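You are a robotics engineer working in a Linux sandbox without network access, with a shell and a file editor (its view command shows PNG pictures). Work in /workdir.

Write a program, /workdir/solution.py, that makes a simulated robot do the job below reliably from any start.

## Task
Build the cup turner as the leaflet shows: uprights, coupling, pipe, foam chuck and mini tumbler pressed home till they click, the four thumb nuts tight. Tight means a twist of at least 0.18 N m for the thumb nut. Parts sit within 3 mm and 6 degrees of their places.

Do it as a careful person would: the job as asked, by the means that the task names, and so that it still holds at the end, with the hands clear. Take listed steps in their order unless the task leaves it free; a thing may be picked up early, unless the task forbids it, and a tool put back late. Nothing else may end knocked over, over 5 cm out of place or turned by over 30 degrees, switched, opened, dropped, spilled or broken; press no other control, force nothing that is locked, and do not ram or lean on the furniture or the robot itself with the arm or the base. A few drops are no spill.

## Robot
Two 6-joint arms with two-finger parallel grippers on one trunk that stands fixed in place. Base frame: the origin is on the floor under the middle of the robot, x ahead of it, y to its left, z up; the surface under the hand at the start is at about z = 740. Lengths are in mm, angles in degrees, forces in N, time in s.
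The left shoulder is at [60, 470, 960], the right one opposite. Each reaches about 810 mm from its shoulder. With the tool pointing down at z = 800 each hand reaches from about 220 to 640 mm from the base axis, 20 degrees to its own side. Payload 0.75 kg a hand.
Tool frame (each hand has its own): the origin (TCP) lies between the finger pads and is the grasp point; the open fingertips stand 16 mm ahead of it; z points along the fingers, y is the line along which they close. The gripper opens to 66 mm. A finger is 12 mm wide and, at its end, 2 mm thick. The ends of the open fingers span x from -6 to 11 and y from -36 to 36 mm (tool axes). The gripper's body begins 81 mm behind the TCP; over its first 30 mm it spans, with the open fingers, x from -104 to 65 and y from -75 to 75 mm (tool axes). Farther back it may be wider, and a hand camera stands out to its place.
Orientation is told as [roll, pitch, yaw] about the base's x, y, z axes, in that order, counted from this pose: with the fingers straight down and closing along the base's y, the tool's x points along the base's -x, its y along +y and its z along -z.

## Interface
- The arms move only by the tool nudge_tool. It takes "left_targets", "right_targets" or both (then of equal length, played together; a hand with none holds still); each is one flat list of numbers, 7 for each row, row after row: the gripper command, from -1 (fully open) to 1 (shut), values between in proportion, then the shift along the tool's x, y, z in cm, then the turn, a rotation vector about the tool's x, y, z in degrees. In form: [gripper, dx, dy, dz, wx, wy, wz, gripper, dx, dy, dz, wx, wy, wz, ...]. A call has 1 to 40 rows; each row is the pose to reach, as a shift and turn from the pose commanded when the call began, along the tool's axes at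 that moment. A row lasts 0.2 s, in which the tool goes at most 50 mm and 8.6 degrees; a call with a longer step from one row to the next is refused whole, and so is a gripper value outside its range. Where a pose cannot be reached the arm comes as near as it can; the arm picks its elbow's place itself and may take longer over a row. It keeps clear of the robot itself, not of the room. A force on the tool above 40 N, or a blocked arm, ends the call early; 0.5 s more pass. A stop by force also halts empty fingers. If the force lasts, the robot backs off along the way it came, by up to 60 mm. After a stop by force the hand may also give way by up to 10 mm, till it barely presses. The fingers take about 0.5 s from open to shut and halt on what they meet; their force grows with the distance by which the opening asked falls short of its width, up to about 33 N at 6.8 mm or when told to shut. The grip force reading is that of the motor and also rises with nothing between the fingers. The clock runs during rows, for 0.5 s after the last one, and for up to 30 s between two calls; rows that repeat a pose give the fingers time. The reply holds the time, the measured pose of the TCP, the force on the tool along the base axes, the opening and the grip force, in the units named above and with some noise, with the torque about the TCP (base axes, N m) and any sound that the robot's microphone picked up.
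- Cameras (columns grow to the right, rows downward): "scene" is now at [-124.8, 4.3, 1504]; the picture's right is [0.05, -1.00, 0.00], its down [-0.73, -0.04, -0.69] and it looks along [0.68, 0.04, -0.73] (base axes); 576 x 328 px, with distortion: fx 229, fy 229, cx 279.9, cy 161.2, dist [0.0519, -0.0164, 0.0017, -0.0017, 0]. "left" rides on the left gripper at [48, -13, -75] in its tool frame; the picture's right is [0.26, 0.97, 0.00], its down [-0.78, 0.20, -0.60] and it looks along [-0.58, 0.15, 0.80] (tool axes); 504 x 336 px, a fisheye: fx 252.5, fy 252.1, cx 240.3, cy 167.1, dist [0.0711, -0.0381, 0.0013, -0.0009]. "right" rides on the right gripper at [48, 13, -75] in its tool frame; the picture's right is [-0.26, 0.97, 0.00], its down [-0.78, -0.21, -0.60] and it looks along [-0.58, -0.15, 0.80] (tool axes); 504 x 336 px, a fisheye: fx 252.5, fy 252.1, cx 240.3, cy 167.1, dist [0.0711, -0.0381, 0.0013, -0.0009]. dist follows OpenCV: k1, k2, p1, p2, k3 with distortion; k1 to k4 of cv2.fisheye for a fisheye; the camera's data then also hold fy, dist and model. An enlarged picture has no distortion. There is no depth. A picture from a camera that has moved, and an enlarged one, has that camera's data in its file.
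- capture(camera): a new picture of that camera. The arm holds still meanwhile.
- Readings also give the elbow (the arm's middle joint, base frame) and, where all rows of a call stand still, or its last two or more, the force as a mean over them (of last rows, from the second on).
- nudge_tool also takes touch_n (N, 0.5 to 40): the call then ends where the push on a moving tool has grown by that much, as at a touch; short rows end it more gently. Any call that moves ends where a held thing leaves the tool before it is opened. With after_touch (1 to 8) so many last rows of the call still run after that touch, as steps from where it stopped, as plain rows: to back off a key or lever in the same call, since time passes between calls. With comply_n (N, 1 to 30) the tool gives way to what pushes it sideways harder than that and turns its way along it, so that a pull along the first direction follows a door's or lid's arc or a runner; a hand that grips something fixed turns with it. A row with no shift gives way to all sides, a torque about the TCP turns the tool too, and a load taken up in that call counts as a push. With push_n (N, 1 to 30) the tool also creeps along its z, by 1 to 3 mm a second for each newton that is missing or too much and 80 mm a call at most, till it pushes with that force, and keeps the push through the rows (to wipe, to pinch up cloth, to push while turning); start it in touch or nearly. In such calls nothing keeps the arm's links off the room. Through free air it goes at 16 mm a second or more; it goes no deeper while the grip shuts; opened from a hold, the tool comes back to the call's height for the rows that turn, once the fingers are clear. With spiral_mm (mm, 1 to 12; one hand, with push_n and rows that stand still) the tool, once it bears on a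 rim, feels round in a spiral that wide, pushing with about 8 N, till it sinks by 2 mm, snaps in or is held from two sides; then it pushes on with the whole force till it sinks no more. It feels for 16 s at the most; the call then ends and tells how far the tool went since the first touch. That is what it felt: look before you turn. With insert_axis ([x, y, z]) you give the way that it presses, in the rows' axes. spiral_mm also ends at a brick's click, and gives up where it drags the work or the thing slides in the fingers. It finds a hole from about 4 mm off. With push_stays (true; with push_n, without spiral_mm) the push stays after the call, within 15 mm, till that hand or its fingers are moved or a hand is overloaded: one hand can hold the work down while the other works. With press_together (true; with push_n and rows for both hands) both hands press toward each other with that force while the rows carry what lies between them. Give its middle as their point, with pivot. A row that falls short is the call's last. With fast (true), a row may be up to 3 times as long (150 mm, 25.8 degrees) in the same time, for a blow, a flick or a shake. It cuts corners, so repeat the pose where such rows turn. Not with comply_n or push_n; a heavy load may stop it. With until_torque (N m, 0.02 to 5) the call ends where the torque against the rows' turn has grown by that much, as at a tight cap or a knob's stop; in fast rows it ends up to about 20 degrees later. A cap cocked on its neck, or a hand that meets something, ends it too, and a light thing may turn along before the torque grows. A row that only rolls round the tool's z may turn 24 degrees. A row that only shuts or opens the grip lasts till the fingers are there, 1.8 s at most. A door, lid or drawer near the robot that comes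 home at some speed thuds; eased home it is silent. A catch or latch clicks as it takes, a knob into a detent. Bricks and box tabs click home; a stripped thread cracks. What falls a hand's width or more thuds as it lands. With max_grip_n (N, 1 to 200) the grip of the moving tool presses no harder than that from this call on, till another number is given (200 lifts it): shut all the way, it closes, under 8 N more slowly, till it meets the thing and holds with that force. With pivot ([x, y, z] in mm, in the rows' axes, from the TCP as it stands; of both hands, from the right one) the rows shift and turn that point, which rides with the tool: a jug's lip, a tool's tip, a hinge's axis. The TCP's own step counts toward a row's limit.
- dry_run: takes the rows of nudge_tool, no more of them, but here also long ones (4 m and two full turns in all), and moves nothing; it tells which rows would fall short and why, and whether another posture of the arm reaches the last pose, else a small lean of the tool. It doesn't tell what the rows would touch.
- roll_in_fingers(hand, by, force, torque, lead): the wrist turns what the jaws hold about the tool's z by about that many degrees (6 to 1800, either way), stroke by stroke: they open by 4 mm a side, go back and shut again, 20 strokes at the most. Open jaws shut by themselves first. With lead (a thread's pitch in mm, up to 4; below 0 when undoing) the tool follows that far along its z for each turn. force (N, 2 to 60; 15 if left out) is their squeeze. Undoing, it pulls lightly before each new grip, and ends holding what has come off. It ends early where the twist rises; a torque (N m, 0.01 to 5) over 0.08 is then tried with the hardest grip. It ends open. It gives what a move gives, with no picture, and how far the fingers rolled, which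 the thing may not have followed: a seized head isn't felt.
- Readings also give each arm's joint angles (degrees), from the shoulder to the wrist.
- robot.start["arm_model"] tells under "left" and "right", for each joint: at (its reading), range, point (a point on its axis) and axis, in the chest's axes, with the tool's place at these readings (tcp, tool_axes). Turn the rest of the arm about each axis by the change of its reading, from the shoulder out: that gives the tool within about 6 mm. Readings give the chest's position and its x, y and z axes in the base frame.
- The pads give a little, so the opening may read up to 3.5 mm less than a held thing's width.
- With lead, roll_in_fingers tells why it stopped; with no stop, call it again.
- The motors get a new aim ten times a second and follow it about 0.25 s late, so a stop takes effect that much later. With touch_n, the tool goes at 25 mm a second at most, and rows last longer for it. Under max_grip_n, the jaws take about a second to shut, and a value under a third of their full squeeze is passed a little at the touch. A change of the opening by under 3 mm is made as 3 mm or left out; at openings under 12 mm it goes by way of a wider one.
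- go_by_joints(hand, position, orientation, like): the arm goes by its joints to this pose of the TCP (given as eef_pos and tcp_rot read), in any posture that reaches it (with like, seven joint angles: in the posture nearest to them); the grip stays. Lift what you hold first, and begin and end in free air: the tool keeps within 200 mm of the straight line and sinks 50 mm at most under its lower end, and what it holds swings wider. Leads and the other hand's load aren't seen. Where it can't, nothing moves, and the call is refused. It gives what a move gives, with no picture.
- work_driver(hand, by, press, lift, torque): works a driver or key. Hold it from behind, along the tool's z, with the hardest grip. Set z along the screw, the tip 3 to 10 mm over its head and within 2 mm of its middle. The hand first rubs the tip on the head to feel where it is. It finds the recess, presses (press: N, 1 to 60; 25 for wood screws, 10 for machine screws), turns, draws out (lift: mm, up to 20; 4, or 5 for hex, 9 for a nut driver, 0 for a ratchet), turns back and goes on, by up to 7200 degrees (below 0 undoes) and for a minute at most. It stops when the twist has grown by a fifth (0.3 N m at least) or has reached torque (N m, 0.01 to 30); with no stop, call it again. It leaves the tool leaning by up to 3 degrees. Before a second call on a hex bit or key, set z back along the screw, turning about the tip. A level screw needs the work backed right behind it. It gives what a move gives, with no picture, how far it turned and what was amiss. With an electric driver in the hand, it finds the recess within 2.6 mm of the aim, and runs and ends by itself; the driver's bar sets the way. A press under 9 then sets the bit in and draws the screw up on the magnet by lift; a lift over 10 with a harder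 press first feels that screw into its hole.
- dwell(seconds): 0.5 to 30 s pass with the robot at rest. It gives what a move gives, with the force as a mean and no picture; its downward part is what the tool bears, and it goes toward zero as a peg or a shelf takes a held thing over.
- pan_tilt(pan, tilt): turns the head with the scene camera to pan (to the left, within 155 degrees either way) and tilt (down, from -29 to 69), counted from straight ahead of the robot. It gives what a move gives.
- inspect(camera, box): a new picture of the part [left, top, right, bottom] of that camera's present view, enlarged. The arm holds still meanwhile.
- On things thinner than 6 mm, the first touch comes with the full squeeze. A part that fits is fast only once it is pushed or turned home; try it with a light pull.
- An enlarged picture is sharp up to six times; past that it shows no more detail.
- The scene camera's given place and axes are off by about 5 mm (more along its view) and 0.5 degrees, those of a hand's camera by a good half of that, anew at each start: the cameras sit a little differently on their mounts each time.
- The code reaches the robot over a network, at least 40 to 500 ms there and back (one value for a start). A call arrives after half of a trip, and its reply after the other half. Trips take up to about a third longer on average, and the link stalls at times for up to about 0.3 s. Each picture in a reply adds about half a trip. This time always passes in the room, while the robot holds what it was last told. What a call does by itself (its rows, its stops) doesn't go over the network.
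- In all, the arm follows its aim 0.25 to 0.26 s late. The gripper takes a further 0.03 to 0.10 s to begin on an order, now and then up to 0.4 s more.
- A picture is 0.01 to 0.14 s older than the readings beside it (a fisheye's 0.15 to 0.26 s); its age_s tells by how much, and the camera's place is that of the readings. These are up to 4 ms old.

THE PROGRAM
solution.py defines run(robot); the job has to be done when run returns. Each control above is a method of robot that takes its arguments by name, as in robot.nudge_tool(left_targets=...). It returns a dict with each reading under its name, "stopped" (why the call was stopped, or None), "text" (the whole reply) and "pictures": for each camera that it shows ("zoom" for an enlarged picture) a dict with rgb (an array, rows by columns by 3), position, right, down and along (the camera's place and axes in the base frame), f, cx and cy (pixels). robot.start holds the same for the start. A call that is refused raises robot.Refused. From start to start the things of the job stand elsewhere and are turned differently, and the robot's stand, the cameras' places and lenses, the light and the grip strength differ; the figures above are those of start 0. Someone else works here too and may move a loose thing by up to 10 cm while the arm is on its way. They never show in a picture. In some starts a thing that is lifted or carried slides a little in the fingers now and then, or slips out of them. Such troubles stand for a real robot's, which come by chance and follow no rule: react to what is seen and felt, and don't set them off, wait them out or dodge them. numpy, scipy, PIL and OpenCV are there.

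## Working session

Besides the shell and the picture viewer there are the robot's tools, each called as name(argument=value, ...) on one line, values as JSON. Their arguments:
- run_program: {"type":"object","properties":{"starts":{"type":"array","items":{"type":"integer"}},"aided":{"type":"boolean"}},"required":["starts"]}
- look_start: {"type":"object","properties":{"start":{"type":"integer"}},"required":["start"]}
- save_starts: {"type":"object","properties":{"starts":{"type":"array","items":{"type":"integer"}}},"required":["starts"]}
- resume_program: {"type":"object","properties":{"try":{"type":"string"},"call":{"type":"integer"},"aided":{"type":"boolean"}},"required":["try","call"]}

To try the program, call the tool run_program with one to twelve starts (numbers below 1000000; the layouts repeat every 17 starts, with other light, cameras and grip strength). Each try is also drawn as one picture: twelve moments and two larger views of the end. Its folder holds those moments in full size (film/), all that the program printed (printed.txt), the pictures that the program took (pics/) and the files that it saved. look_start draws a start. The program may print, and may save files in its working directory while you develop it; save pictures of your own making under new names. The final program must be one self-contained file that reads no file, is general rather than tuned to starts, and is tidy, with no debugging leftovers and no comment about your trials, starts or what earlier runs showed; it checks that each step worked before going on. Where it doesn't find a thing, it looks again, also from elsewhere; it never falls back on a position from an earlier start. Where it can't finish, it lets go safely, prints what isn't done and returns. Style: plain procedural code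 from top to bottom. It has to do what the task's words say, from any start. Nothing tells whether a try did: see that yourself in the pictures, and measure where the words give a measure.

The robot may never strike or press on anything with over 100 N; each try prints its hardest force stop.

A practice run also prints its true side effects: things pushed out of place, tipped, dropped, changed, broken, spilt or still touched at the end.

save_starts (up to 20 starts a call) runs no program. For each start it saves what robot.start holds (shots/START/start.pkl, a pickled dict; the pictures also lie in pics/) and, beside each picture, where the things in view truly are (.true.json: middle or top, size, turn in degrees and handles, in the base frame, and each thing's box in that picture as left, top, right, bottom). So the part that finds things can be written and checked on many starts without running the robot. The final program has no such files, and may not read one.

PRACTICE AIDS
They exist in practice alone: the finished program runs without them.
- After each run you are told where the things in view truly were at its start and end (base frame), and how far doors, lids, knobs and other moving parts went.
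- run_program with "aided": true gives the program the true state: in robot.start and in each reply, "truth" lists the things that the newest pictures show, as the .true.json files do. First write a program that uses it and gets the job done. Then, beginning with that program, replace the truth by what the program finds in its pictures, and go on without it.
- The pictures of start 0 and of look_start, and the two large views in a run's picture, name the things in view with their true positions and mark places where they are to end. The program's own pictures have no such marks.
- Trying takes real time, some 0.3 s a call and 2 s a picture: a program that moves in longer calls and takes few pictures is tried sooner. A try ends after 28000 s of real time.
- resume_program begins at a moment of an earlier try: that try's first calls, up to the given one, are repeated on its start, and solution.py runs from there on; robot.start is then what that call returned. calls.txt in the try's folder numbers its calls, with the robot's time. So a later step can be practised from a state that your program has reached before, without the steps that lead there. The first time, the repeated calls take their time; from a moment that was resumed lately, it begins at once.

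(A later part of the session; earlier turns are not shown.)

```bash
cd /workdir; cat src/e_arms.py src/f_paths.py
```

```text
# ---------------------------------------------------------------- the arms

SHOULDERS = {"left": np.array([60.0, 470, 960]), "right": np.array([60.0, -470, 960])}
UPPER_ARM, FOREARM, HAND = np.array([60.0, 0, 300]), 300.0, 199.8
JOINT_LOW, JOINT_HIGH = np.array([-130, -80, 24, -140, 16, -164]), np.array([130, 63, 165, 140, 119, 164])
STIFFNESS = np.array([2.5, 6, 8, 1.4, 2, 0.27])                  # N m for a degree
JOINT_SCATTER = np.array([0.08, 0.15, 0.12, 0.1, 0.12, 0.12])
FLANGE, DOWN = spin(Y, 90), np.diag([-1.0, 1, -1])


def arm_poses(hand, q):
    """The tool's pose, the elbow and the wrist for one set of joint angles or many."""
    R = spin(Z, q[..., 0]) @ spin(Y, q[..., 1])
    elbow = SHOULDERS[hand] + R @ UPPER_ARM
    R = R @ spin(Y, q[..., 2] - 90)
    wrist = elbow + FOREARM * R[..., 0]
    R = R @ spin(X, q[..., 3]) @ spin(Y, q[..., 4]) @ spin(X, q[..., 5]) @ FLANGE
    return pose(R, wrist + HAND * R[..., 2]), elbow, wrist


def joints_for(hand, T):
    """Joint angles for one tool pose or many; beyond reach the arm is stretched toward it."""
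    x, y, z = (T[..., :3, 3] - HAND * T[..., :3, 2] - SHOULDERS[hand]).T
    out, upper = np.hypot(x, y), norm(UPPER_ARM)
    span = np.hypot(out, z)
    rise = np.arctan2(z, out) + np.arccos(np.clip((upper ** 2 + span ** 2 - FOREARM ** 2) / (2 * upper * span), -1, 1))
    waist = np.degrees(np.arctan2(y, x))
    shoulder = np.degrees(np.arctan2(UPPER_ARM[2], UPPER_ARM[0]) - rise)
    dip = np.degrees(np.arctan2(upper * np.sin(rise) - z, out - upper * np.cos(rise)))
    M = spin(Y, -dip) @ spin(Z, -waist) @ T[..., :3, :3] @ FLANGE.T
    wrist = np.degrees([np.arctan2(M[..., 1, 0], -M[..., 2, 0]), np.arccos(np.clip(M[..., 0, 0], -1, 1)),
                        np.arctan2(M[..., 0, 1], M[..., 0, 2])])
    return np.stack([waist, shoulder, dip - shoulder + 90, *wrist], -1)


def joint_room(q):
    """Degrees left to the nearest joint limit."""
    return np.minimum(q - JOINT_LOW, JOINT_HIGH - q).min(-1)


def friction_band(hand, q):
    """A joint comes to rest in a band beside its aim: the band's middle and half its width."""
    T, elbow, wrist = arm_poses(hand, q)
    lever = 0.83 * elbow + 1.02 * wrist + 0.4 * T[..., :3, 3] - 2.25 * SHOULDERS[hand]
    load = 9.81e-3 * (lever * spin(Z, q[..., 0])[..., 0]).sum(-1)[..., None] * np.eye(6)[1]
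    return [0, 0.23, 0.34, 0, 0, 0] + 0.142 * load, arms[hand]["friction"] + 0.099 * load


def read_pose(reply, hand):
    return pose(Rotation.from_euler("xyz", reply[hand + "_tcp_rot"], degrees=True).as_matrix() @ DOWN, reply[hand + "_eef_pos"])


def joints(hand):
    """The true joint angles: the readings and their calibrated offsets."""
    return arms[hand]["read"] + arms[hand]["offsets"]


def tool_pose(hand):
    return arm_poses(hand, joints(hand))[0]


def listen(reply):
    """Counts the clicks of parts that go home and the pops of parts that come out again."""
    for line in reply["text"].splitlines():
        if line.startswith("heard"):
            world["clicks"] += line.count("snap") + line.count("click")
            world["pops"] += line.count("pop")
    return reply


def take_readings(reply):
    listen(reply)
    for hand, arm in arms.items():
        arm.update(read=joints_for(hand, read_pose(reply, hand)), opening=reply[hand + "_gripper_width"],
                   squeeze=reply[hand + "_grip_force"], twist=read_pose(reply, hand)[:3, 2] @ reply[hand + "_wrist_torque"],
                   force=np.array(reply.get(hand + "_mean force", reply[hand + "_force"])))
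        if arm["held"]:
            put(arm["held"], tool_pose(hand) @ arm["held"]["in hand"])
    return reply


def resting_aim(hand, q):
    """The aim at which the joints stay at q and press on nothing."""
    return q - arms[hand]["offsets"] - friction_band(hand, q)[0]


def forget_aim(hand):
    """After the robot has moved by itself, its aim is taken to lie in the middle of the friction band."""
    arms[hand].update(aim=resting_aim(hand, joints(hand)), trust=0.0)


def send(aims, **options):
    """Runs rows of joint aims for one hand or both. The last aim of the shorter list is held."""
    count = max(len(rows) for rows in aims.values())
    aims = {hand: np.vstack([arms[hand]["aim"], rows] + [rows[-1]] * (count - len(rows))) for hand, rows in aims.items()}
    tools = [arm_poses(hand, rows)[0] for hand, rows in aims.items()]
    steps = np.array([to_vector(inverse(T[:-1]) @ T[1:]) for T in tools])
    splits = np.maximum(norm(steps[..., :3]) / 47, norm(steps[..., 3:]) / 8.2).max(0).astype(int) + 1
    places = np.concatenate([k + np.arange(1, n + 1) / n for k, n in enumerate(splits)])
    for chunk in np.array_split(places, np.ceil(len(places) / 40)):
        targets, ends = {}, {}
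        for hand, rows in aims.items():
            q = np.array([np.interp(chunk, np.arange(count + 1), column) for column in rows.T]).T
            v = to_vector(inverse(arm_poses(hand, arms[hand]["aim"])[0]) @ arm_poses(hand, q)[0])
            targets[hand + "_targets"] = np.c_[np.full(len(q), arms[hand]["grip"]), v[:, :3] / 10, v[:, 3:]].ravel().tolist()
            ends[hand] = q[-1]
        reply = take_readings(world["robot"].nudge_tool(**targets, **options))
        for hand in aims:
            arms[hand].update(aim=ends[hand], trust=arms[hand]["trust"] * (hand + " hand out of reach" not in reply["text"]))
        if reply["stopped"]:
            for hand in aims:
                forget_aim(hand)
            raise Setback(f"the move was stopped: {reply['stopped']}")
    return reply


def paced(hand, path, speed):
    """Rows along a path of joint angles, at up to speed mm/s and gentle at both ends."""
    T = arm_poses(hand, path)[0]
    steps = to_vector(inverse(T[:-1]) @ T[1:])
    turns = np.maximum(norm(steps[:, 3:]), 0.7 * np.abs(np.diff(path, axis=0)).max(1))
    rows = np.r_[0, np.cumsum(np.maximum(norm(steps[:, :3]) / (0.2 * speed), turns / min(7.5, speed / 12)) + 1e-6)]
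    weights = np.r_[0.5, np.ones(int(rows[-1])), 0.5] if rows[-1] > 0.5 else np.ones(1)
    return np.array([np.interp(np.cumsum(weights) / weights.sum() * rows[-1], rows, column) for column in path.T]).T


def aims_for(hand, rows):
    """Aims that lead each joint through its friction to the wanted angles."""
    steps = np.diff(np.vstack([joints(hand), rows]), axis=0)
    way = np.sign(steps) * (np.abs(steps) > 0.035 / len(rows))
    return resting_aim(hand, rows) + way * friction_band(hand, rows)[1], way[-1]


def follow(hand, path, speed, free=True):
    """Moves along a path of joint angles. In free air it learns from where the joints end."""
    arm, rows = arms[hand], paced(hand, path, speed)
    aims, way = aims_for(hand, rows)
    send({hand: np.vstack([aims, aims[-1], resting_aim(hand, rows[-1])])})
    if free:
        miss = joints(hand) - rows[-1]
        arm["aim"] = arm["aim"] + miss * (1 - 0.7 * arm["trust"])
        arm["friction"] = np.clip(arm["friction"] - 0.12 * arm["trust"] * way * np.clip(miss, -0.3, 0.3), 0.03, 0.8)
        arm["trust"] = min(arm["trust"] + 0.5, 1)


def straight_line(hand, start, end):
    step = step_between(start, end, np.zeros(3))
    shares = np.linspace(0, 1, int(max(norm(step[:3]) / 8, norm(step[3:]) / 3)) + 2)
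    return joints_for(hand, moved(start, start[:3, 3], shares[:, None] * step))


def glide(hand, target, speed=100, free=True):
    path = straight_line(hand, tool_pose(hand), target)
    if joint_room(path).min() < min(-7, joint_room(path[0]) - 1) or np.abs(np.diff(path, axis=0)).max() > 25:
        raise Setback("the arm can't go there in a straight line")
    follow(hand, path, speed, free)


def joint_rates(hand, point):
    """The step of a point of the tool for a degree of each joint, as columns."""
    T = arm_poses(hand, joints(hand) + 0.01 * np.r_[np.zeros((1, 6)), np.eye(6)])[0]
    return np.array([step_between(T[0], turned, point) for turned in T[1:]]).T / 0.01


def settle(hand, target, point, way, across=0.5, along=1.2):
    """Brings a point of the tool to its place within tolerances across and along a way.
    Every joint that moves adds an error of its own, so the last corrections use as few joints as will do."""
    weights = np.diag([1 / across] * 3 + [1 / 1.0] * 3)
    weights[:3, :3] -= np.outer(way, way) * (1 / across - 1 / along)
    for attempt in range(9):
        miss = step_between(tool_pose(hand), target, point)
        if norm(weights @ miss) < 1 + 0.1 * attempt:
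            return
        if norm(miss[:3]) > 5 or norm(miss[3:]) > 3:
            if attempt > 1:
                raise Setback("something is in the hand's way")
            glide(hand, target, 70)
            continue
        rates, choices = weights @ joint_rates(hand, point), []
        for used in list(itertools.product((0, 1), repeat=6))[1:]:
            change = np.linalg.solve((rates * used).T @ (rates * used) + np.eye(6), (rates * used).T @ weights @ miss)
            choices.append((np.hypot(norm(weights @ miss - rates @ change), np.linalg.norm(rates * used * JOINT_SCATTER)), change))
        follow(hand, joints(hand) + np.outer([0, 1], min(choices, key=lambda choice: choice[0])[1]), 60)


def strain(hand, point, force):
    """How far the joints' aims must lead for a point of the tool to push with a force."""
    return np.degrees(joint_rates(hand, point)[:3].T @ force) / 1000 / STIFFNESS


def push_aim(hand, point, force):
    """The aim at which a point of the tool pushes with a force from where it is."""
    lead = strain(hand, point, force)
    return resting_aim(hand, joints(hand)) + lead + friction_band(hand, joints(hand))[1] * np.clip(lead / 0.2, -1, 1)


def relax(hand):
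    send({hand: [resting_aim(hand, joints(hand))] * 2})


def roll(hand, by, opening, step=23, **options):
    """Sets the fingers and turns the last joint alone; tells whether the turn was stopped."""
    arm = arms[hand]
    arm["grip"] = 1 - opening / 33
    rows = [(arm["grip"], 0, 0, 0, 0, 0, angle) for angle in np.linspace(0, by, int(abs(by) / step) + 2)]
    reply = take_readings(world["robot"].nudge_tool(**{hand + "_targets": np.ravel(rows).tolist()}, **options))
    arm["aim"][5] += by
    if reply["stopped"]:
        forget_aim(hand)
    return bool(reply["stopped"])


def set_opening(hand, opening, **options):
    """Opens the fingers to a width; 0 shuts them with their whole force."""
    arms[hand]["grip"] = float(np.clip(1 - opening / 33, -1, 1))
    send({hand: [arms[hand]["aim"]] * 2}, **options)


# ---------------------------------------------------------------- keeping clear

def gripper_balls():
    """Balls that fill the gripper: x, y, z, radius, and how far y follows the opening."""
    balls = []
    for back, s, k in itertools.product((1.3, 4, 8, 13, 19, 26, 34, 44, 56, 70), SIDES, (-1, 0, 1)):
        radius = 1.2 + 0.16 * back
        balls.append((FINGER_X + k * (3.7 + 0.2 * back), s * (0.1 + 0.1 * back + radius), FINGER_TIP - back, radius, s / 2))
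    balls += [(x, y, -86, 16, 0) for x in (-9, 15) for y in np.linspace(-63, 63, 7)]
    balls += [(x, y, z, 18, 0) for x in (-97, -72, -47) for y in (-11, 11) for z in (-101, -123)]
    balls += [(50, y, -80, 18, 0) for y in (-13, 13)] + [(-8, 0, -115, 38, 0), (0, 0, -160, 40, 0), (0, 0, -200, 42, 0)]
    return np.array(balls)


GRIPPER = gripper_balls()
TRUNK_FRONT, TRUNK_TOP = 143.0, 883.0


def spread_points(points, count):
    """Some of the points, as far apart as can be."""
    chosen, gaps = [], norm(points - points.mean(0)) + 1e3
    for _ in range(count):
        chosen.append(points[gaps.argmax()])
        gaps = np.minimum(gaps, norm(points - chosen[-1]))
    return np.array(chosen)


SKINS = {kind: spread_points(np.r_[model["points"], model["hull"]], 70) for kind, model in MODELS.items()}


def gripper_points(opening):
    return GRIPPER[:, :3] + np.outer(GRIPPER[:, 4], Y) * opening


def arm_balls(hand, q, opening, held=None):
    """Centres and radii of balls for the gripper, the forearm and what is held, for rows of joint angles."""
    T, elbow, wrist = arm_poses(hand, q)
    load = apply(held["in hand"], SKINS[held["kind"]]) if held else np.zeros((0, 3))
    forearm = wrist[:, None] + np.linspace(0.15, 1, 7)[:, None] * (elbow - wrist)[:, None]
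    return (np.concatenate([apply(T, gripper_points(opening)), forearm, apply(T, load)], 1),
            np.r_[GRIPPER[:, 3], np.full(7, 40), np.zeros(len(load))])


def standing_things(*but):
    """The things whose places are known and that no hand holds."""
    left_out = [*but, *(arm["held"] for arm in arms.values())]
    return [thing for thing in world["things"] if thing["pose"] is not None and not any(thing is other for other in left_out)]


def middle_of(thing):
    return apply(thing["pose"], MODELS[thing["kind"]]["middle"])


def gaps(centres, radii, things, horizon=25, room=True):
    """How far each ball is from the things and, with room, from the table, the wall and the robot's trunk, up to a horizon."""
    radii = np.broadcast_to(radii, centres.shape[:-1])
    x, y, z = np.moveaxis(centres, -1, 0)
    trunk = np.hypot(np.maximum(x - TRUNK_FRONT, 0), np.maximum(z - TRUNK_TOP, 0))
    gap = np.minimum(np.min([z - world["table"], world["wall"] - y, trunk], 0) - radii + 1e3 * (not room), horizon)
    for thing in things:
        model = MODELS[thing["kind"]]
        local = apply(inverse(thing["pose"]), centres)
        near = (np.abs(local - model["middle"]) - (model["high"] - model["middle"])).max(-1) < radii + horizon
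        if near.any():
            gap[near] = np.minimum(gap[near], distance(model, local[near]) - radii[near])
    return gap


def other(hand):
    return HANDS[hand == "left"]


def arm_gaps(hand, q, opening, things, held=None, horizon=25, beside=None):
    """The gaps of an arm's balls, for rows of joint angles. beside is the other arm's posture, if not its present one."""
    centres, radii = arm_balls(hand, q, opening, held)
    posture, load = joints(other(hand)) if beside is None else beside, arms[other(hand)]["held"]
    if load:
        things = things + [dict(load, pose=arm_poses(other(hand), posture)[0] @ load["in hand"])]
    gap = gaps(centres, radii, things, horizon)
    (others,), their_radii = arm_balls(other(hand), posture[None], arms[other(hand)]["opening"])
    for centre, radius in zip(others[their_radii > 6], their_radii[their_radii > 6]):
        if norm(centres[:, 0] - centre).min() < 620:
            gap = np.minimum(gap, norm(centres - centre) - radii - radius)
    return gap


def raised(hand, q, height):
    """Joint angles like q, with the tool at some height at least, and drawn in as far as that needs."""
    T, _, wrist = arm_poses(hand, q)
    lift = max(height - T[2, 3], 0) * Z
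    arm = wrist + lift - SHOULDERS[hand]
    surplus = max(norm(arm[:2]) - np.sqrt(max(595 ** 2 - arm[2] ** 2, 0)), 0)
    return np.clip(joints_for(hand, shift(lift - surplus * unit(arm * [1, 1, 0])) @ T), JOINT_LOW, JOINT_HIGH)


def through(corners):
    legs = [np.linspace(a, b, int(np.abs((b - a) * [1, 1, 1, 0.4, 0.4, 0.25]).max() / 1.2) + 2)[1:] for a, b in itertools.pairwise(corners)]
    return np.vstack([corners[0], *legs])


def travel(hand, target, margin=18):
    """Goes to a pose by the shortest of some routes that keeps clear of everything."""
    arm, here, there = arms[hand], joints(hand), joints_for(hand, target)
    routes = [[here, there]]
    for height in np.arange(min(tool_pose(hand)[2, 3], target[2, 3]) + 35, 1130, 45):
        up, down = raised(hand, here, height), raised(hand, there, height)
        routes += [[here, up, there], [here, down, there], [here, up, down, there]]
    paths = sorted((through(route) for route in routes), key=lambda path: len(paced(hand, path, 230)))
    best = (-np.inf, None)
    for path in paths:
        gap = arm_gaps(hand, path, arm["opening"], standing_things(), arm["held"], margin + 5)
        covered = np.r_[0, np.cumsum(norm(np.diff(arm_poses(hand, path)[0][:, :3, 3], axis=0)))][:, None]
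        wanted = np.minimum(gap[0].min() + 0.2 * covered, gap[-1].min() + 0.2 * (covered[-1] - covered))
        best = max(best, ((gap - np.minimum(wanted, margin)).min(), path), key=lambda entry: entry[0])
        if best[0] > -0.5:
            break
    if best[0] < -0.6 * margin:
        raise Setback("no clear way was found")
    follow(hand, best[1], 230)


def park(hand):
    """Draws a hand back to where it hides nothing; with a load it stays low and over the table."""
    x, z = (world["front"] + 60, 980) if arms[hand]["held"] else (220, 1100)
    target = pose(DOWN, [x, 0.85 * SHOULDERS[hand][1], z])
    if norm(tool_pose(hand)[:3, 3] - target[:3, 3]) > 40:
        travel(hand, target)


def leaning_tools(leans=(0, 15, 30, 45), rolls=range(0, 360, 30)):
    """Orientations of a tool that points down or leans to any side."""
    tilts = [spin([np.cos(a), np.sin(a), 0], lean) for lean in leans for a in np.radians(range(0, 360, 45) if lean else [0])]
    return pose(np.array([tilt @ spin(Z, roll) @ DOWN for tilt in tilts for roll in rolls]))


def viewpoints(hand, point, away, margin=35):
    """Clear tool poses, and their joint angles, from which the hand's camera sees a point above its fingers."""
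    eye = arms[hand]["mount"]
    T = shift(point) @ leaning_tools() @ shift(-apply(eye, away * unit(np.array([0, -0.22, 1]))))
    q = joints_for(hand, T)
    keep = joint_room(q) > 4
    T, q = T[keep], q[keep]
    keep = arm_gaps(hand, q, arms[hand]["opening"], standing_things(), arms[hand]["held"], margin + 1).min(1, initial=99) > margin
    return T[keep], q[keep]
```

```bash
cd /workdir; cat src/g_look.py src/h_survey.py
```

```text
# ---------------------------------------------------------------- finding things

# Colours against the table's: log red / green, log blue / green and log brightness, as middle and spread.
WOOD, PLAIN = ((0.28, -0.23, -0.2), (0.13, 0.13, 0.5)), (0.11, 0.06)
COLOURS = {
    "leaflet": ((*PLAIN, 0.3), (0.06, 0.06, 0.15)), "base": ((0.2, -0.14, 0.1), (0.08, 0.11, 0.3)),
    "left tray": ((0.09, 0.1, -0.55), (0.05, 0.05, 0.22)), "right tray": ((0.09, 0.1, -0.55), (0.05, 0.05, 0.22)),
    "motor upright": WOOD, "pipe upright": WOOD, "motor clamp": WOOD, "pipe clamp": WOOD,
    "cord peg": ((0.33, 0.03, -0.75), (0.14, 0.09, 0.35)), "drip pan": ((-0.26, 0.55, -0.4), (0.17, 0.2, 0.5)),
    "motor": ((0.09, 0.01, -0.4), (0.05, 0.06, 0.45)), "washer": ((*PLAIN, 0.1), (0.05, 0.05, 0.3)),
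    "thumb nut": ((0.85, 0.08, -0.4), (0.33, 0.16, 0.5)), "coupling": ((0.33, -0.35, -0.55), (0.13, 0.22, 0.4)),
    "pipe": ((*PLAIN, 0.2), (0.05, 0.05, 0.25)), "foam chuck": ((-0.22, -0.68, -0.3), (0.17, 0.25, 0.5)),
    "tumbler": ((0.5, 0.31, -0.1), (0.26, 0.16, 0.45)), "table": ((0, 0, -0.1), (0.05, 0.06, 0.4)),
}


NO_FIT = dict(score=0.0, surprise=0.0)


def shades(rgb):
    level = np.log(rgb + 8)
    return np.stack([level[..., 0] - level[..., 1], level[..., 2] - level[..., 1], level.mean(-1)], -1)


def likeness(view, kind):
    """How much each pixel has the colour of a kind of thing."""
    middle, spread = COLOURS[kind]
    return np.exp(-0.5 * norm((shades(view["rgb"]) - world["table shade"][view["name"]] - middle) / spread) ** 3 / 1.7).astype(np.float32)


def snap(camera, points):
    """A view of the part of a camera's picture that holds the points."""
    lens = world["lenses"][camera]
    eye = world["scene"] if camera == "scene" else tool_pose(camera) @ arms[camera]["mount"]
    local = apply(inverse(eye), points)
    angle = np.radians(np.minimum(angle_between(local, Z), 60))[:, None]
    pixels = unit(local[:, :2]) * lens["f"] * (np.tan(angle) if camera == "scene" else angle * (1 + 0.05 * angle ** 2))
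    size = np.array(lens["rgb"].shape[1::-1])
    low, high = (np.clip(corner + [lens["cx"], lens["cy"]], 0, size) for corner in (pixels.min(0), pixels.max(0)))
    shape = size / size[1] if camera == "scene" else np.ones(2)
    half = shape * np.clip(((high - low) / shape).max() / 2 + 3, size[1] / 11, size[1] / 2)
    centre = np.clip((low + high) / 2, half, size - half)
    reply = listen(world["robot"].inspect(camera=camera, box=[int(v) for v in np.r_[centre - half, centre + half]]))
    return dict(prepare(reply["pictures"]["zoom"], eye), name=camera)


def around(point, radius):
    return point + radius * np.r_[np.eye(3), -np.eye(3)]


def outline_of(model, T, slack):
    return np.vstack([around(point, slack) for point in apply(T, model["corners"])])


def aimed_at(view, *targets):
    """The view with what may stand between the camera and its targets: the grippers and the other things."""
    covers = []
    for hand in HANDS:
        if hand == view["name"] or in_view(view, PALM, tool_pose(hand)) or in_view(view, FINGERS[0], tool_pose(hand)):
            covers += [(fingers(arms[hand]["opening"]), tool_pose(hand), 0.8)] + [(PALM, tool_pose(hand), 3)] * (hand != view["name"])
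    for thing in world["things"]:
        if thing["pose"] is not None and not any(thing is target for target in targets) and in_view(view, MODELS[thing["kind"]], thing["pose"]):
            covers.append((MODELS[thing["kind"]], thing["pose"], -0.9))
    return dict(view, covers=covers)


def in_view(view, model, T):
    pixels = project(view, apply(T, model["corners"]))
    return np.all(pixels.max(0) > 0) and np.all(pixels.min(0) < view["size"])


def shade_around(view, thing):
    """The table's shades in a ring round a thing."""
    ring = apply(thing["pose"], np.c_[arc((0, 0), 1, 0, 357, 120) * (MODELS[thing["kind"]]["high"][:2] * 1.2 + 30), np.zeros(120)])
    for model, place, _ in aimed_at(view)["covers"]:
        ring = ring[~hidden_by(model, place, ring, view["camera"][:3, 3], 2)]
    pixels = project(view, ring)
    column, row = pixels[in_picture(view, pixels)].astype(int).T
    return shades(view["rgb"][row, column])


def silhouette(view, model, T):
    mask = np.zeros(view["size"][::-1], np.uint8)
    pixels = np.clip(project(view, apply(T, model["hull"])), -3000, 3000)
    return cv2.fillConvexPoly(mask, cv2.convexHull(np.round(pixels).astype(np.int32)), 1)


def fit_near(views, model, T, doubt):
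    """The best fit of a model that is within its doubt of pose T."""
    reach, middle, starts = 2.5 * np.sqrt(np.linalg.eigvalsh(doubt[:3, :3])[-1]), apply(T, model["middle"]), [T]
    for view in views:
        steps = np.random.default_rng(0).multivariate_normal(np.zeros(6), doubt, 12)
        sight = middle - view["camera"][:3, 3]
        steps[:, :3] = np.outer(steps[:, :3] @ unit(sight), unit(sight))
        change = (np.radians(norm(steps[:, 3:])) + norm(steps[:, :3]) / norm(sight)).mean() * model["radius"] * view["f"] / norm(sight)
        tries = [T, *moved(T, middle, np.stack([steps, -steps])[:, :int(change / 1.5)].reshape(-1, 6))] if change > 3 else [T]
        hits = [hit for guess in tries for hit in best_shifts(view, model, guess, reach, blur=2.5)]
        starts += [start for _, start in sorted(hits, key=lambda hit: -hit[0])[:4 // len(views)]]
    best = max((refine(views, model, T, doubt, start) for start in starts), key=merit)
    return max(best, refine(views, model, T, doubt, best["pose"], (6, 5, 4, 3, 2, 1.3, 1, 1)), key=merit)


def merit(fit):
    return fit["score"] - 0.004 * fit["surprise"] + 0.4 * fit.get("overlap", 0)


def mounted():
    return [thing for thing in world["things"] if "on base" in thing]


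def model_of(thing):
    """A thing's model; that of the base takes in all that is on it."""
    if thing["kind"] != "base":
        return MODELS[thing["kind"]]
    return group([(MODELS["base"], np.eye(4))] + [(MODELS[part["kind"]], part["on base"]) for part in mounted()])


def put(thing, T):
    """Notes where a thing is, or with None that this is not known."""
    thing["pose"] = T
    for part in mounted() if thing["kind"] == "base" else []:
        part["pose"] = None if T is None else T @ part["on base"]


def rest_orientations(kind, step, rests):
    """The ways a kind of thing can lie, at headings some degrees apart."""
    found = []
    for up in rests:
        turns = SYMMETRY.get(kind, 1) if up[:2] == (0, 0) else 1
        headings = np.arange(-30, 31, step) if kind == "leaflet" else np.arange(0, 360 / turns, step) if turns < ROUND else [0]
        found += [turn(Z, a) @ aligning(np.array(up, float), Z) for a in headings]
    return found


def let_down(kind, T, way):
    """Pose T, slid along a way till the thing lies on top of the build, or on the base, a tray or the table."""
    model = MODELS[kind]
    supports = [thing for thing in standing_things() if kind not in ("base", "leaflet", *TRAYS)]
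    foot = np.r_[apply(T, model["middle"])[:2], apply(T, model["hull"])[:, 2].min()]
    offsets = np.outer(world["table"] + np.arange(150, -0.1, -0.5) - foot[2], way / way[2])
    build = [thing for thing in supports if "on base" in thing]
    met = offsets[gaps(foot + offsets, 0, build, 2, False) < 0]
    if len(met) and gaps(apply(T, SKINS[kind]) + met[0] + 1.5 * Z, 0, build, 2, False).min() > 0:
        return shift(met[0]) @ T
    grounds = [thing for thing in supports if thing["kind"] in ("base", *TRAYS)]
    touching = gaps(apply(T, SKINS[kind]) + offsets[-61:, None], 0, grounds, 2, False).min(1) < 0.1
    return shift(offsets[touching.argmax() - 61 if touching.any() else -1]) @ T


def with_colour(fit, view, model, tint):
    """A fit, also judged by how well its outline parts the tinted pixels from the rest."""
    inside = silhouette(view, model, fit["pose"])
    rim = cv2.dilate(inside, np.ones((2 * int(0.1 * np.sqrt(inside.sum())) + 3,) * 2)) - inside
    within, without = ((tint * mask).sum() / (mask.sum() + 1) for mask in (inside, rim))
    return dict(fit, score=fit["score"] * min(1, 0.5 + 1.5 * within), overlap=within - without)


def search(view, thing, spot, reach, *fits):
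    """The best fit of a thing lying in any way near a spot, or of the fits given."""
    kind, model, view, tint = thing["kind"], model_of(thing), aimed_at(view, thing), unexplained(view, thing)
    per_mm = view["f"] / apply(inverse(view["camera"]), spot)[2]
    tinted = dict(view, edges=view["edges"] * cv2.dilate(tint, np.ones((7, 7)))[..., None], blurred={}, covers=())
    step, blur = np.clip(600 / model["radius"], 5, 15), max(2, round(0.035 * model["radius"] * per_mm))
    hits, fits = [], list(fits)
    for R in rest_orientations(kind, step, RESTS[kind]):
        T = let_down(kind, shift(spot) @ R @ shift(-MODELS[kind]["middle"]), unit(spot - view["camera"][:3, 3]))
        hits += best_shifts(tinted, model, T, reach, 1, blur)
    for _, T in sorted(hits, key=lambda hit: -hit[0])[:12]:
        T = let_down(kind, T, unit(apply(T, MODELS[kind]["middle"]) - view["camera"][:3, 3]))
        tilt = np.clip(400 / model["radius"] - 2, 0.3, 12)
        fits.append(refine([view], model, T, doubt_of((8, 8, 3), (tilt, tilt, step)), None, (7, 5, 4, 3, 2, 1.5, 1, 1)))
    return max((with_colour(fit, view, model, tint) for fit in fits), key=merit, default=NO_FIT)


def unexplained(view, thing):
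    """Which pixels have a thing's colour and belong to nothing else of a like colour."""
    tint = likeness(view, thing["kind"])
    for known in standing_things(thing):
        (ours, our_spread), (theirs, their_spread) = COLOURS[thing["kind"]], COLOURS[known["kind"]]
        alike = norm(np.subtract(ours, theirs) / np.add(our_spread, their_spread)) < 1.5
        if known["kind"] not in TRAYS and (alike or "on base" not in known):
            mask = cv2.dilate(silhouette(view, MODELS[known["kind"]], known["pose"]), np.ones((3, 3)))
            tint[mask > 0] *= 0.5 if known["kind"] == "base" and thing["kind"] not in TRAYS else 0
    return tint


def table_views():
    return [snap("scene", np.array([(x, y + s * 270, world["table"]) for x in (world["front"] + 20, world["front"] + 560) for s in SIDES])) for y in (440, 0, -440)]


def colour_spots(views, thing):
    """Places on the table where a thing's colour gathers, the likeliest first."""
    model, cell = MODELS[thing["kind"]], 3.0
    grid = np.stack(np.meshgrid(np.arange(world["front"], 1150 if thing["kind"] == "leaflet" else world["front"] + 520, cell), np.arange(-750, world["wall"], cell),
                                [world["table"] + (model["middle"][2] if len(RESTS[thing["kind"]]) == 1 else 15)], indexing="ij"), -1)[:, :, 0]
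    tint = np.zeros(grid.shape[:2], np.float32)
    for view in views:
        pixels = project(view, grid)
        tint = np.maximum(tint, sample(unexplained(view, thing), pixels) * in_picture(view, pixels))
    width = 0.4 * model["radius"] / cell
    tint = cv2.GaussianBlur(tint, (0, 0), width) - 0.7 * cv2.GaussianBlur(tint, (0, 0), 3 * width)
    peaks = (tint >= cv2.dilate(tint, np.ones((2 * int(width) + 7,) * 2))) & (tint > 0.25 * tint.max())
    return grid[peaks][np.argsort(-tint[peaks])]


def misses_near(thing, point):
    """How often a thing was not there when a hand came for it near a point."""
    return sum(norm((point - miss)[:2]) < 25 for miss in thing["misses"])


def best_find(thing, views):
    """The best fit of a thing at the spots of some views that have its colour."""
    radius, best = MODELS[thing["kind"]]["radius"], NO_FIT
    for spot in colour_spots(views, thing)[:6]:
        fit = search(snap(views[0]["name"], around(spot, radius + 30)), thing, spot, 0.4 * radius + 15)
        if fit["score"]:
            fit["surprise"] += 40 * (misses_near(thing, apply(fit["pose"], MODELS[thing["kind"]]["middle"])) // 2)
        best = max(best, fit, key=merit)
        if merit(best) > 0.7:
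            break
    return best


def hand_views(point):
    """Views from the free hands: of a point, and then of the rest of the table."""
    for place in [point, *([world["front"] + 170, y, world["table"]] for y in (130, -130, 400, -400))]:
        hand = HANDS[int(place[1] < 0)]
        T, q = viewpoints(hand, place, 330, 50)
        if len(T) and not arms[hand]["held"]:
            travel(hand, T[np.argmin(angle_between((T @ arms[hand]["mount"])[:, :3, 2], -Z) + np.abs(q - joints(hand)).max(1) / 10)], 40)
            yield snap(hand, around(place, 300))
            park(hand)


def find(thing, views, also=()):
    """Looks over the whole table for a thing; as long as it is in doubt, also in further views."""
    last = thing["pose"]
    put(thing, None)
    best = best_find(thing, views)
    for view in also if merit(best) < 0.5 else ():
        best = max(best, best_find(thing, [view]), key=merit)
        if merit(best) > 0.55:
            break
    if best["score"] < 0.3:
        put(thing, last)
        raise Lost(f"the {thing['kind']} was not found", thing)
    put(thing, best["pose"])
    thing.update(doubt=best["doubt"] + doubt_of((3, 3, 2), 1), sure=False, lost=False)


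# ---------------------------------------------------------------- survey and calibration

def new_thing(kind, place=None):
    world["things"].append(dict(kind=kind, pose=place, doubt=doubt_of(8, 3), sure=True, lost=False, misses=[]))
    return world["things"][-1]


def the(kind):
    return next(thing for thing in world["things"] if thing["kind"] == kind)


def wake(robot):
    """Takes over the robot's data and draws both hands back."""
    pictures = robot.start["pictures"]
    world.update(robot=robot, lenses=pictures, table=740.0, front=200.0, wall=700.0, things=[], clicks=0, pops=0)
    world["table shade"] = {}
    for hand in HANDS:
        arms[hand] = dict(offsets=np.zeros(6), friction=np.array([0.14, 0.24, 0.42, 0.15, 0.2, 0.2]), grip=-1.0, held=None, gripped=56,
                          mount=inverse(read_pose(robot.start, hand)) @ camera_pose(pictures[hand]))
    take_readings(robot.start)
    for hand in HANDS:
        forget_aim(hand)
    for hand in HANDS:
        park(hand)
    take_readings(robot.pan_tilt(pan=0, tilt=50))
    world["scene"] = camera_pose(robot.capture(camera="scene")["pictures"]["scene"])


def survey_table():
    """Finds the table's colour and edges, the leaflet, the base and the trays."""
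    views = table_views()
    shade = shades(views[1]["rgb"]).reshape(-1, 3)
    world["table shade"] = dict(scene=np.median(shade[shade[:, 0] < np.percentile(shade[:, 0], 35)], 0))
    grid = np.stack(np.meshgrid(np.arange(150, 600, 2.0), np.arange(-200, 200, 4.0), [world["table"]], indexing="ij"), -1)[:, :, 0]
    pixels = project(views[1], grid)
    bare = (sample(likeness(views[1], "table"), pixels) * in_picture(views[1], pixels)).mean(1)
    world["front"] = grid[np.argmax(cv2.blur(bare, (1, 9)) > 0.5 * bare.max()), 0, 0]
    find(new_thing("base"), views)
    find(new_thing("leaflet"), [snap("scene", around(np.array([800, 100, world["table"] + 100]), 450))])
    trays = [new_thing(kind) for kind in TRAYS]
    for tray, view in zip(trays, views[::2]):
        find(tray, [view])
        if heading(tray["pose"]) > 0:
            tray["pose"] = tray["pose"] @ turn(Z, 180)
    world["wall"] = middle_of(trays[0])[1] + 340


LANDMARKS = ("base", *TRAYS)
SPREADS = np.r_[([0.8] * 3 + [2.5] * 3 + [2.5] * 3 + [0.3] * 3) * 2, [6] * 3, [0.5] * 3, [20, 20, 5] * 3, 1]


def adopt(x, given):
    """Takes x as the errors in what was given: joint readings, cameras' places, landmarks' places and the table's height."""
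    for k, hand in enumerate(HANDS):
        arms[hand].update(offsets=x[12 * k:12 * k + 6], mount=given[hand] @ from_vector(x[12 * k + 6:12 * k + 12]))
    world.update(scene=given["scene"] @ from_vector(x[24:30]), table=given["table"] + x[-1])
    for kind, step in zip(LANDMARKS, x[30:39].reshape(3, 3)):
        the(kind)["pose"] = shift(*(given[kind][:2, 3] + step[:2]), world["table"]) @ turn(Z, heading(given[kind]) + step[2])


def expected_pose(sighting):
    """Where the calibration puts what was sighted, in the frame of its view."""
    camera = sighting["view"]["name"]
    tool = None if camera == "scene" else arm_poses(camera, sighting["read"] + arms[camera]["offsets"])[0]
    eye = world["scene"] if camera == "scene" else tool @ arms[camera]["mount"]
    return sighting["view"]["camera"] @ inverse(eye) @ (tool if sighting["kind"] == "fingers" else the(sighting["kind"])["pose"])


def measure(sighting, doubt):
    expected = expected_pose(sighting)
    fit = fit_near([sighting["view"]], sighting["model"], expected, doubt)
    floor = doubt_of(0.1, 0.1) if sighting["kind"] == "fingers" else doubt_of(0.4, 0.12 if sighting["kind"] == "base" else 0.3)
    evidence = np.linalg.inv(fit["doubt"] + floor) * np.clip((fit["score"] - 0.3) / 0.4, 0.001, 1) ** 3
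    sighting.update(pose=fit["pose"], score=fit["score"], weight=np.linalg.cholesky(evidence).T)


def adjust(x, given, sightings):
    """The errors that explain the sightings best; sightings that disagree with the rest count less."""
    def misfits(x):
        adopt(x, given)
        return np.array([s["weight"] @ step_between(s["pose"], expected_pose(s), s["model"]["middle"]) for s in sightings])

    miss = misfits(x)
    rates = np.stack([misfits(x + 0.01 * nudge) - miss for nudge in np.diag(SPREADS)], -1).reshape(-1, len(x)) / 0.01
    for tolerance in (300, 100, 30, 15, 8, 5, 4, 4):
        weight = np.repeat(1 / (1 + (norm(miss) / tolerance) ** 2), 6)
        x = x - SPREADS * np.linalg.solve(rates.T @ (rates * weight[:, None]) + np.eye(len(x)), rates.T @ (weight * miss.ravel()) + x / SPREADS)
        miss = misfits(x)
    return x


def calibrate():
    """Looks at the fingers, the base and the trays from postures that differ as much as possible, and solves for the errors."""
    given = dict(scene=world["scene"], table=world["table"], **{hand: arms[hand]["mount"] for hand in HANDS},
                 **{kind: the(kind)["pose"] for kind in LANDMARKS})
    x, sightings = np.zeros(len(SPREADS)), []
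    for kind in LANDMARKS:
        view = snap("scene", outline_of(MODELS[kind], the(kind)["pose"], 10))
        sightings.append(dict(view=view, kind=kind, model=MODELS[kind]))
        measure(sightings[-1], doubt_of(8, 2))
    for hand in HANDS:
        postures, bare = [joints(hand)], []
        for kind, away in (("base", 330), ("base", 280), ("base", 330), ("base", 280), (hand + " tray", 380)):
            T, q = viewpoints(hand, middle_of(the(kind)), away, 70)
            novelty = norm((q[:, None] - postures) * [1, 1, 1, 1, 1, 0.3]).min(1) - 0.12 * np.abs(q - joints(hand)).max(1)
            travel(hand, T[np.argmax(novelty - 1e3 * (T[:, 2, 3] < world["table"] + 190))], 60)
            postures.append(joints(hand))
            view = snap(hand, around(apply(tool_pose(hand) @ arms[hand]["mount"], 100 * Z), 80))
            sightings += [dict(view=view, read=arms[hand]["read"], kind="fingers", model=fingers(arms[hand]["opening"])),
                          dict(view=aimed_at(view, the(kind)), read=arms[hand]["read"], kind=kind, model=MODELS[kind])]
            measure(sightings[-2], doubt_of(4, 0.4))
            measure(sightings[-1], doubt_of(18, 3.5) if len(postures) < 4 else doubt_of(9, 1.5))
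            x = adjust(x, given, sightings)
            bare.append(shade_around(view, the(kind)))
        world["table shade"][hand] = np.median(np.vstack(bare), 0)
        park(hand)
    for sighting in sightings:
        if sighting["kind"] != "fingers":
            measure(sighting, doubt_of(4, 1))
    adjust(x, given, sightings)
    for kind in LANDMARKS:
        the(kind)["doubt"] = doubt_of((1, 1, 0.3), (0.1, 0.1, 0.3))


def survey_parts():
    """Checks each part's place on its tray, and looks over the table for those that are not there."""
    for tray, stock in TRAYS.items():
        parts = [new_thing(kind, the(tray)["pose"] @ place) for kind, place in stock]
        view = snap("scene", np.vstack([apply(part["pose"], MODELS[part["kind"]]["corners"]) for part in parts + [the(tray)]]))
        for part in parts:
            model = MODELS[part["kind"]]
            fit = fit_near([aimed_at(view, part)], model, part["pose"], doubt_of((2, 2, 0.5), (0.5, 0.5, 2)))
            tint = likeness(view, part["kind"])[silhouette(view, model, fit["pose"]) > 0].mean()
            part.update(pose=fit["pose"], doubt=fit["doubt"] + doubt_of((2, 2, 0.3), (0.5, 0.5, 1)), sure=part["kind"] != "thumb nut",
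                        lost=fit["score"] + 0.3 * min(tint, 0.5) < 0.42)
    find_lost()


def check_tray(tray):
    """Looks whether a tray has moved; what lies on it has moved along."""
    model, before = MODELS[tray["kind"]], tray["pose"]
    view = aimed_at(snap("scene", outline_of(model, before, 20)), tray)
    fit = fit_near([view], model, before, doubt_of((6, 6, 0.3), (0.1, 0.1, 2)))
    if fit["score"] < 0.3:
        fit = search(view, tray, middle_of(tray), 110, fit)
    after = min(level(fit["pose"]) @ symmetries(tray["kind"]), key=lambda T: abs(wrapped(heading(T) - heading(before))))
    if fit["score"] > 0.3 and norm(step_between(before, after, np.zeros(3)) * [1, 1, 0, 0, 0, 2]) > 4:
        for thing in standing_things(*mounted()):
            if np.all(np.abs(apply(inverse(before), middle_of(thing))[:2]) < model["high"][:2]):
                thing["pose"] = after @ inverse(before) @ thing["pose"]


def find_lost():
    """Looks for the things that are lost, the largest first. Those that aren't found stay lost."""
    lost = sorted((thing for thing in world["things"] if thing["lost"]), key=lambda thing: -MODELS[thing["kind"]]["radius"])
    views = table_views() if lost else []
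    for thing in lost:
        thing.pop("way out", None)
        with contextlib.suppress(Lost):
            find(thing, views, hand_views(middle_of(thing)))
        for hand in HANDS:
            park(hand)
```

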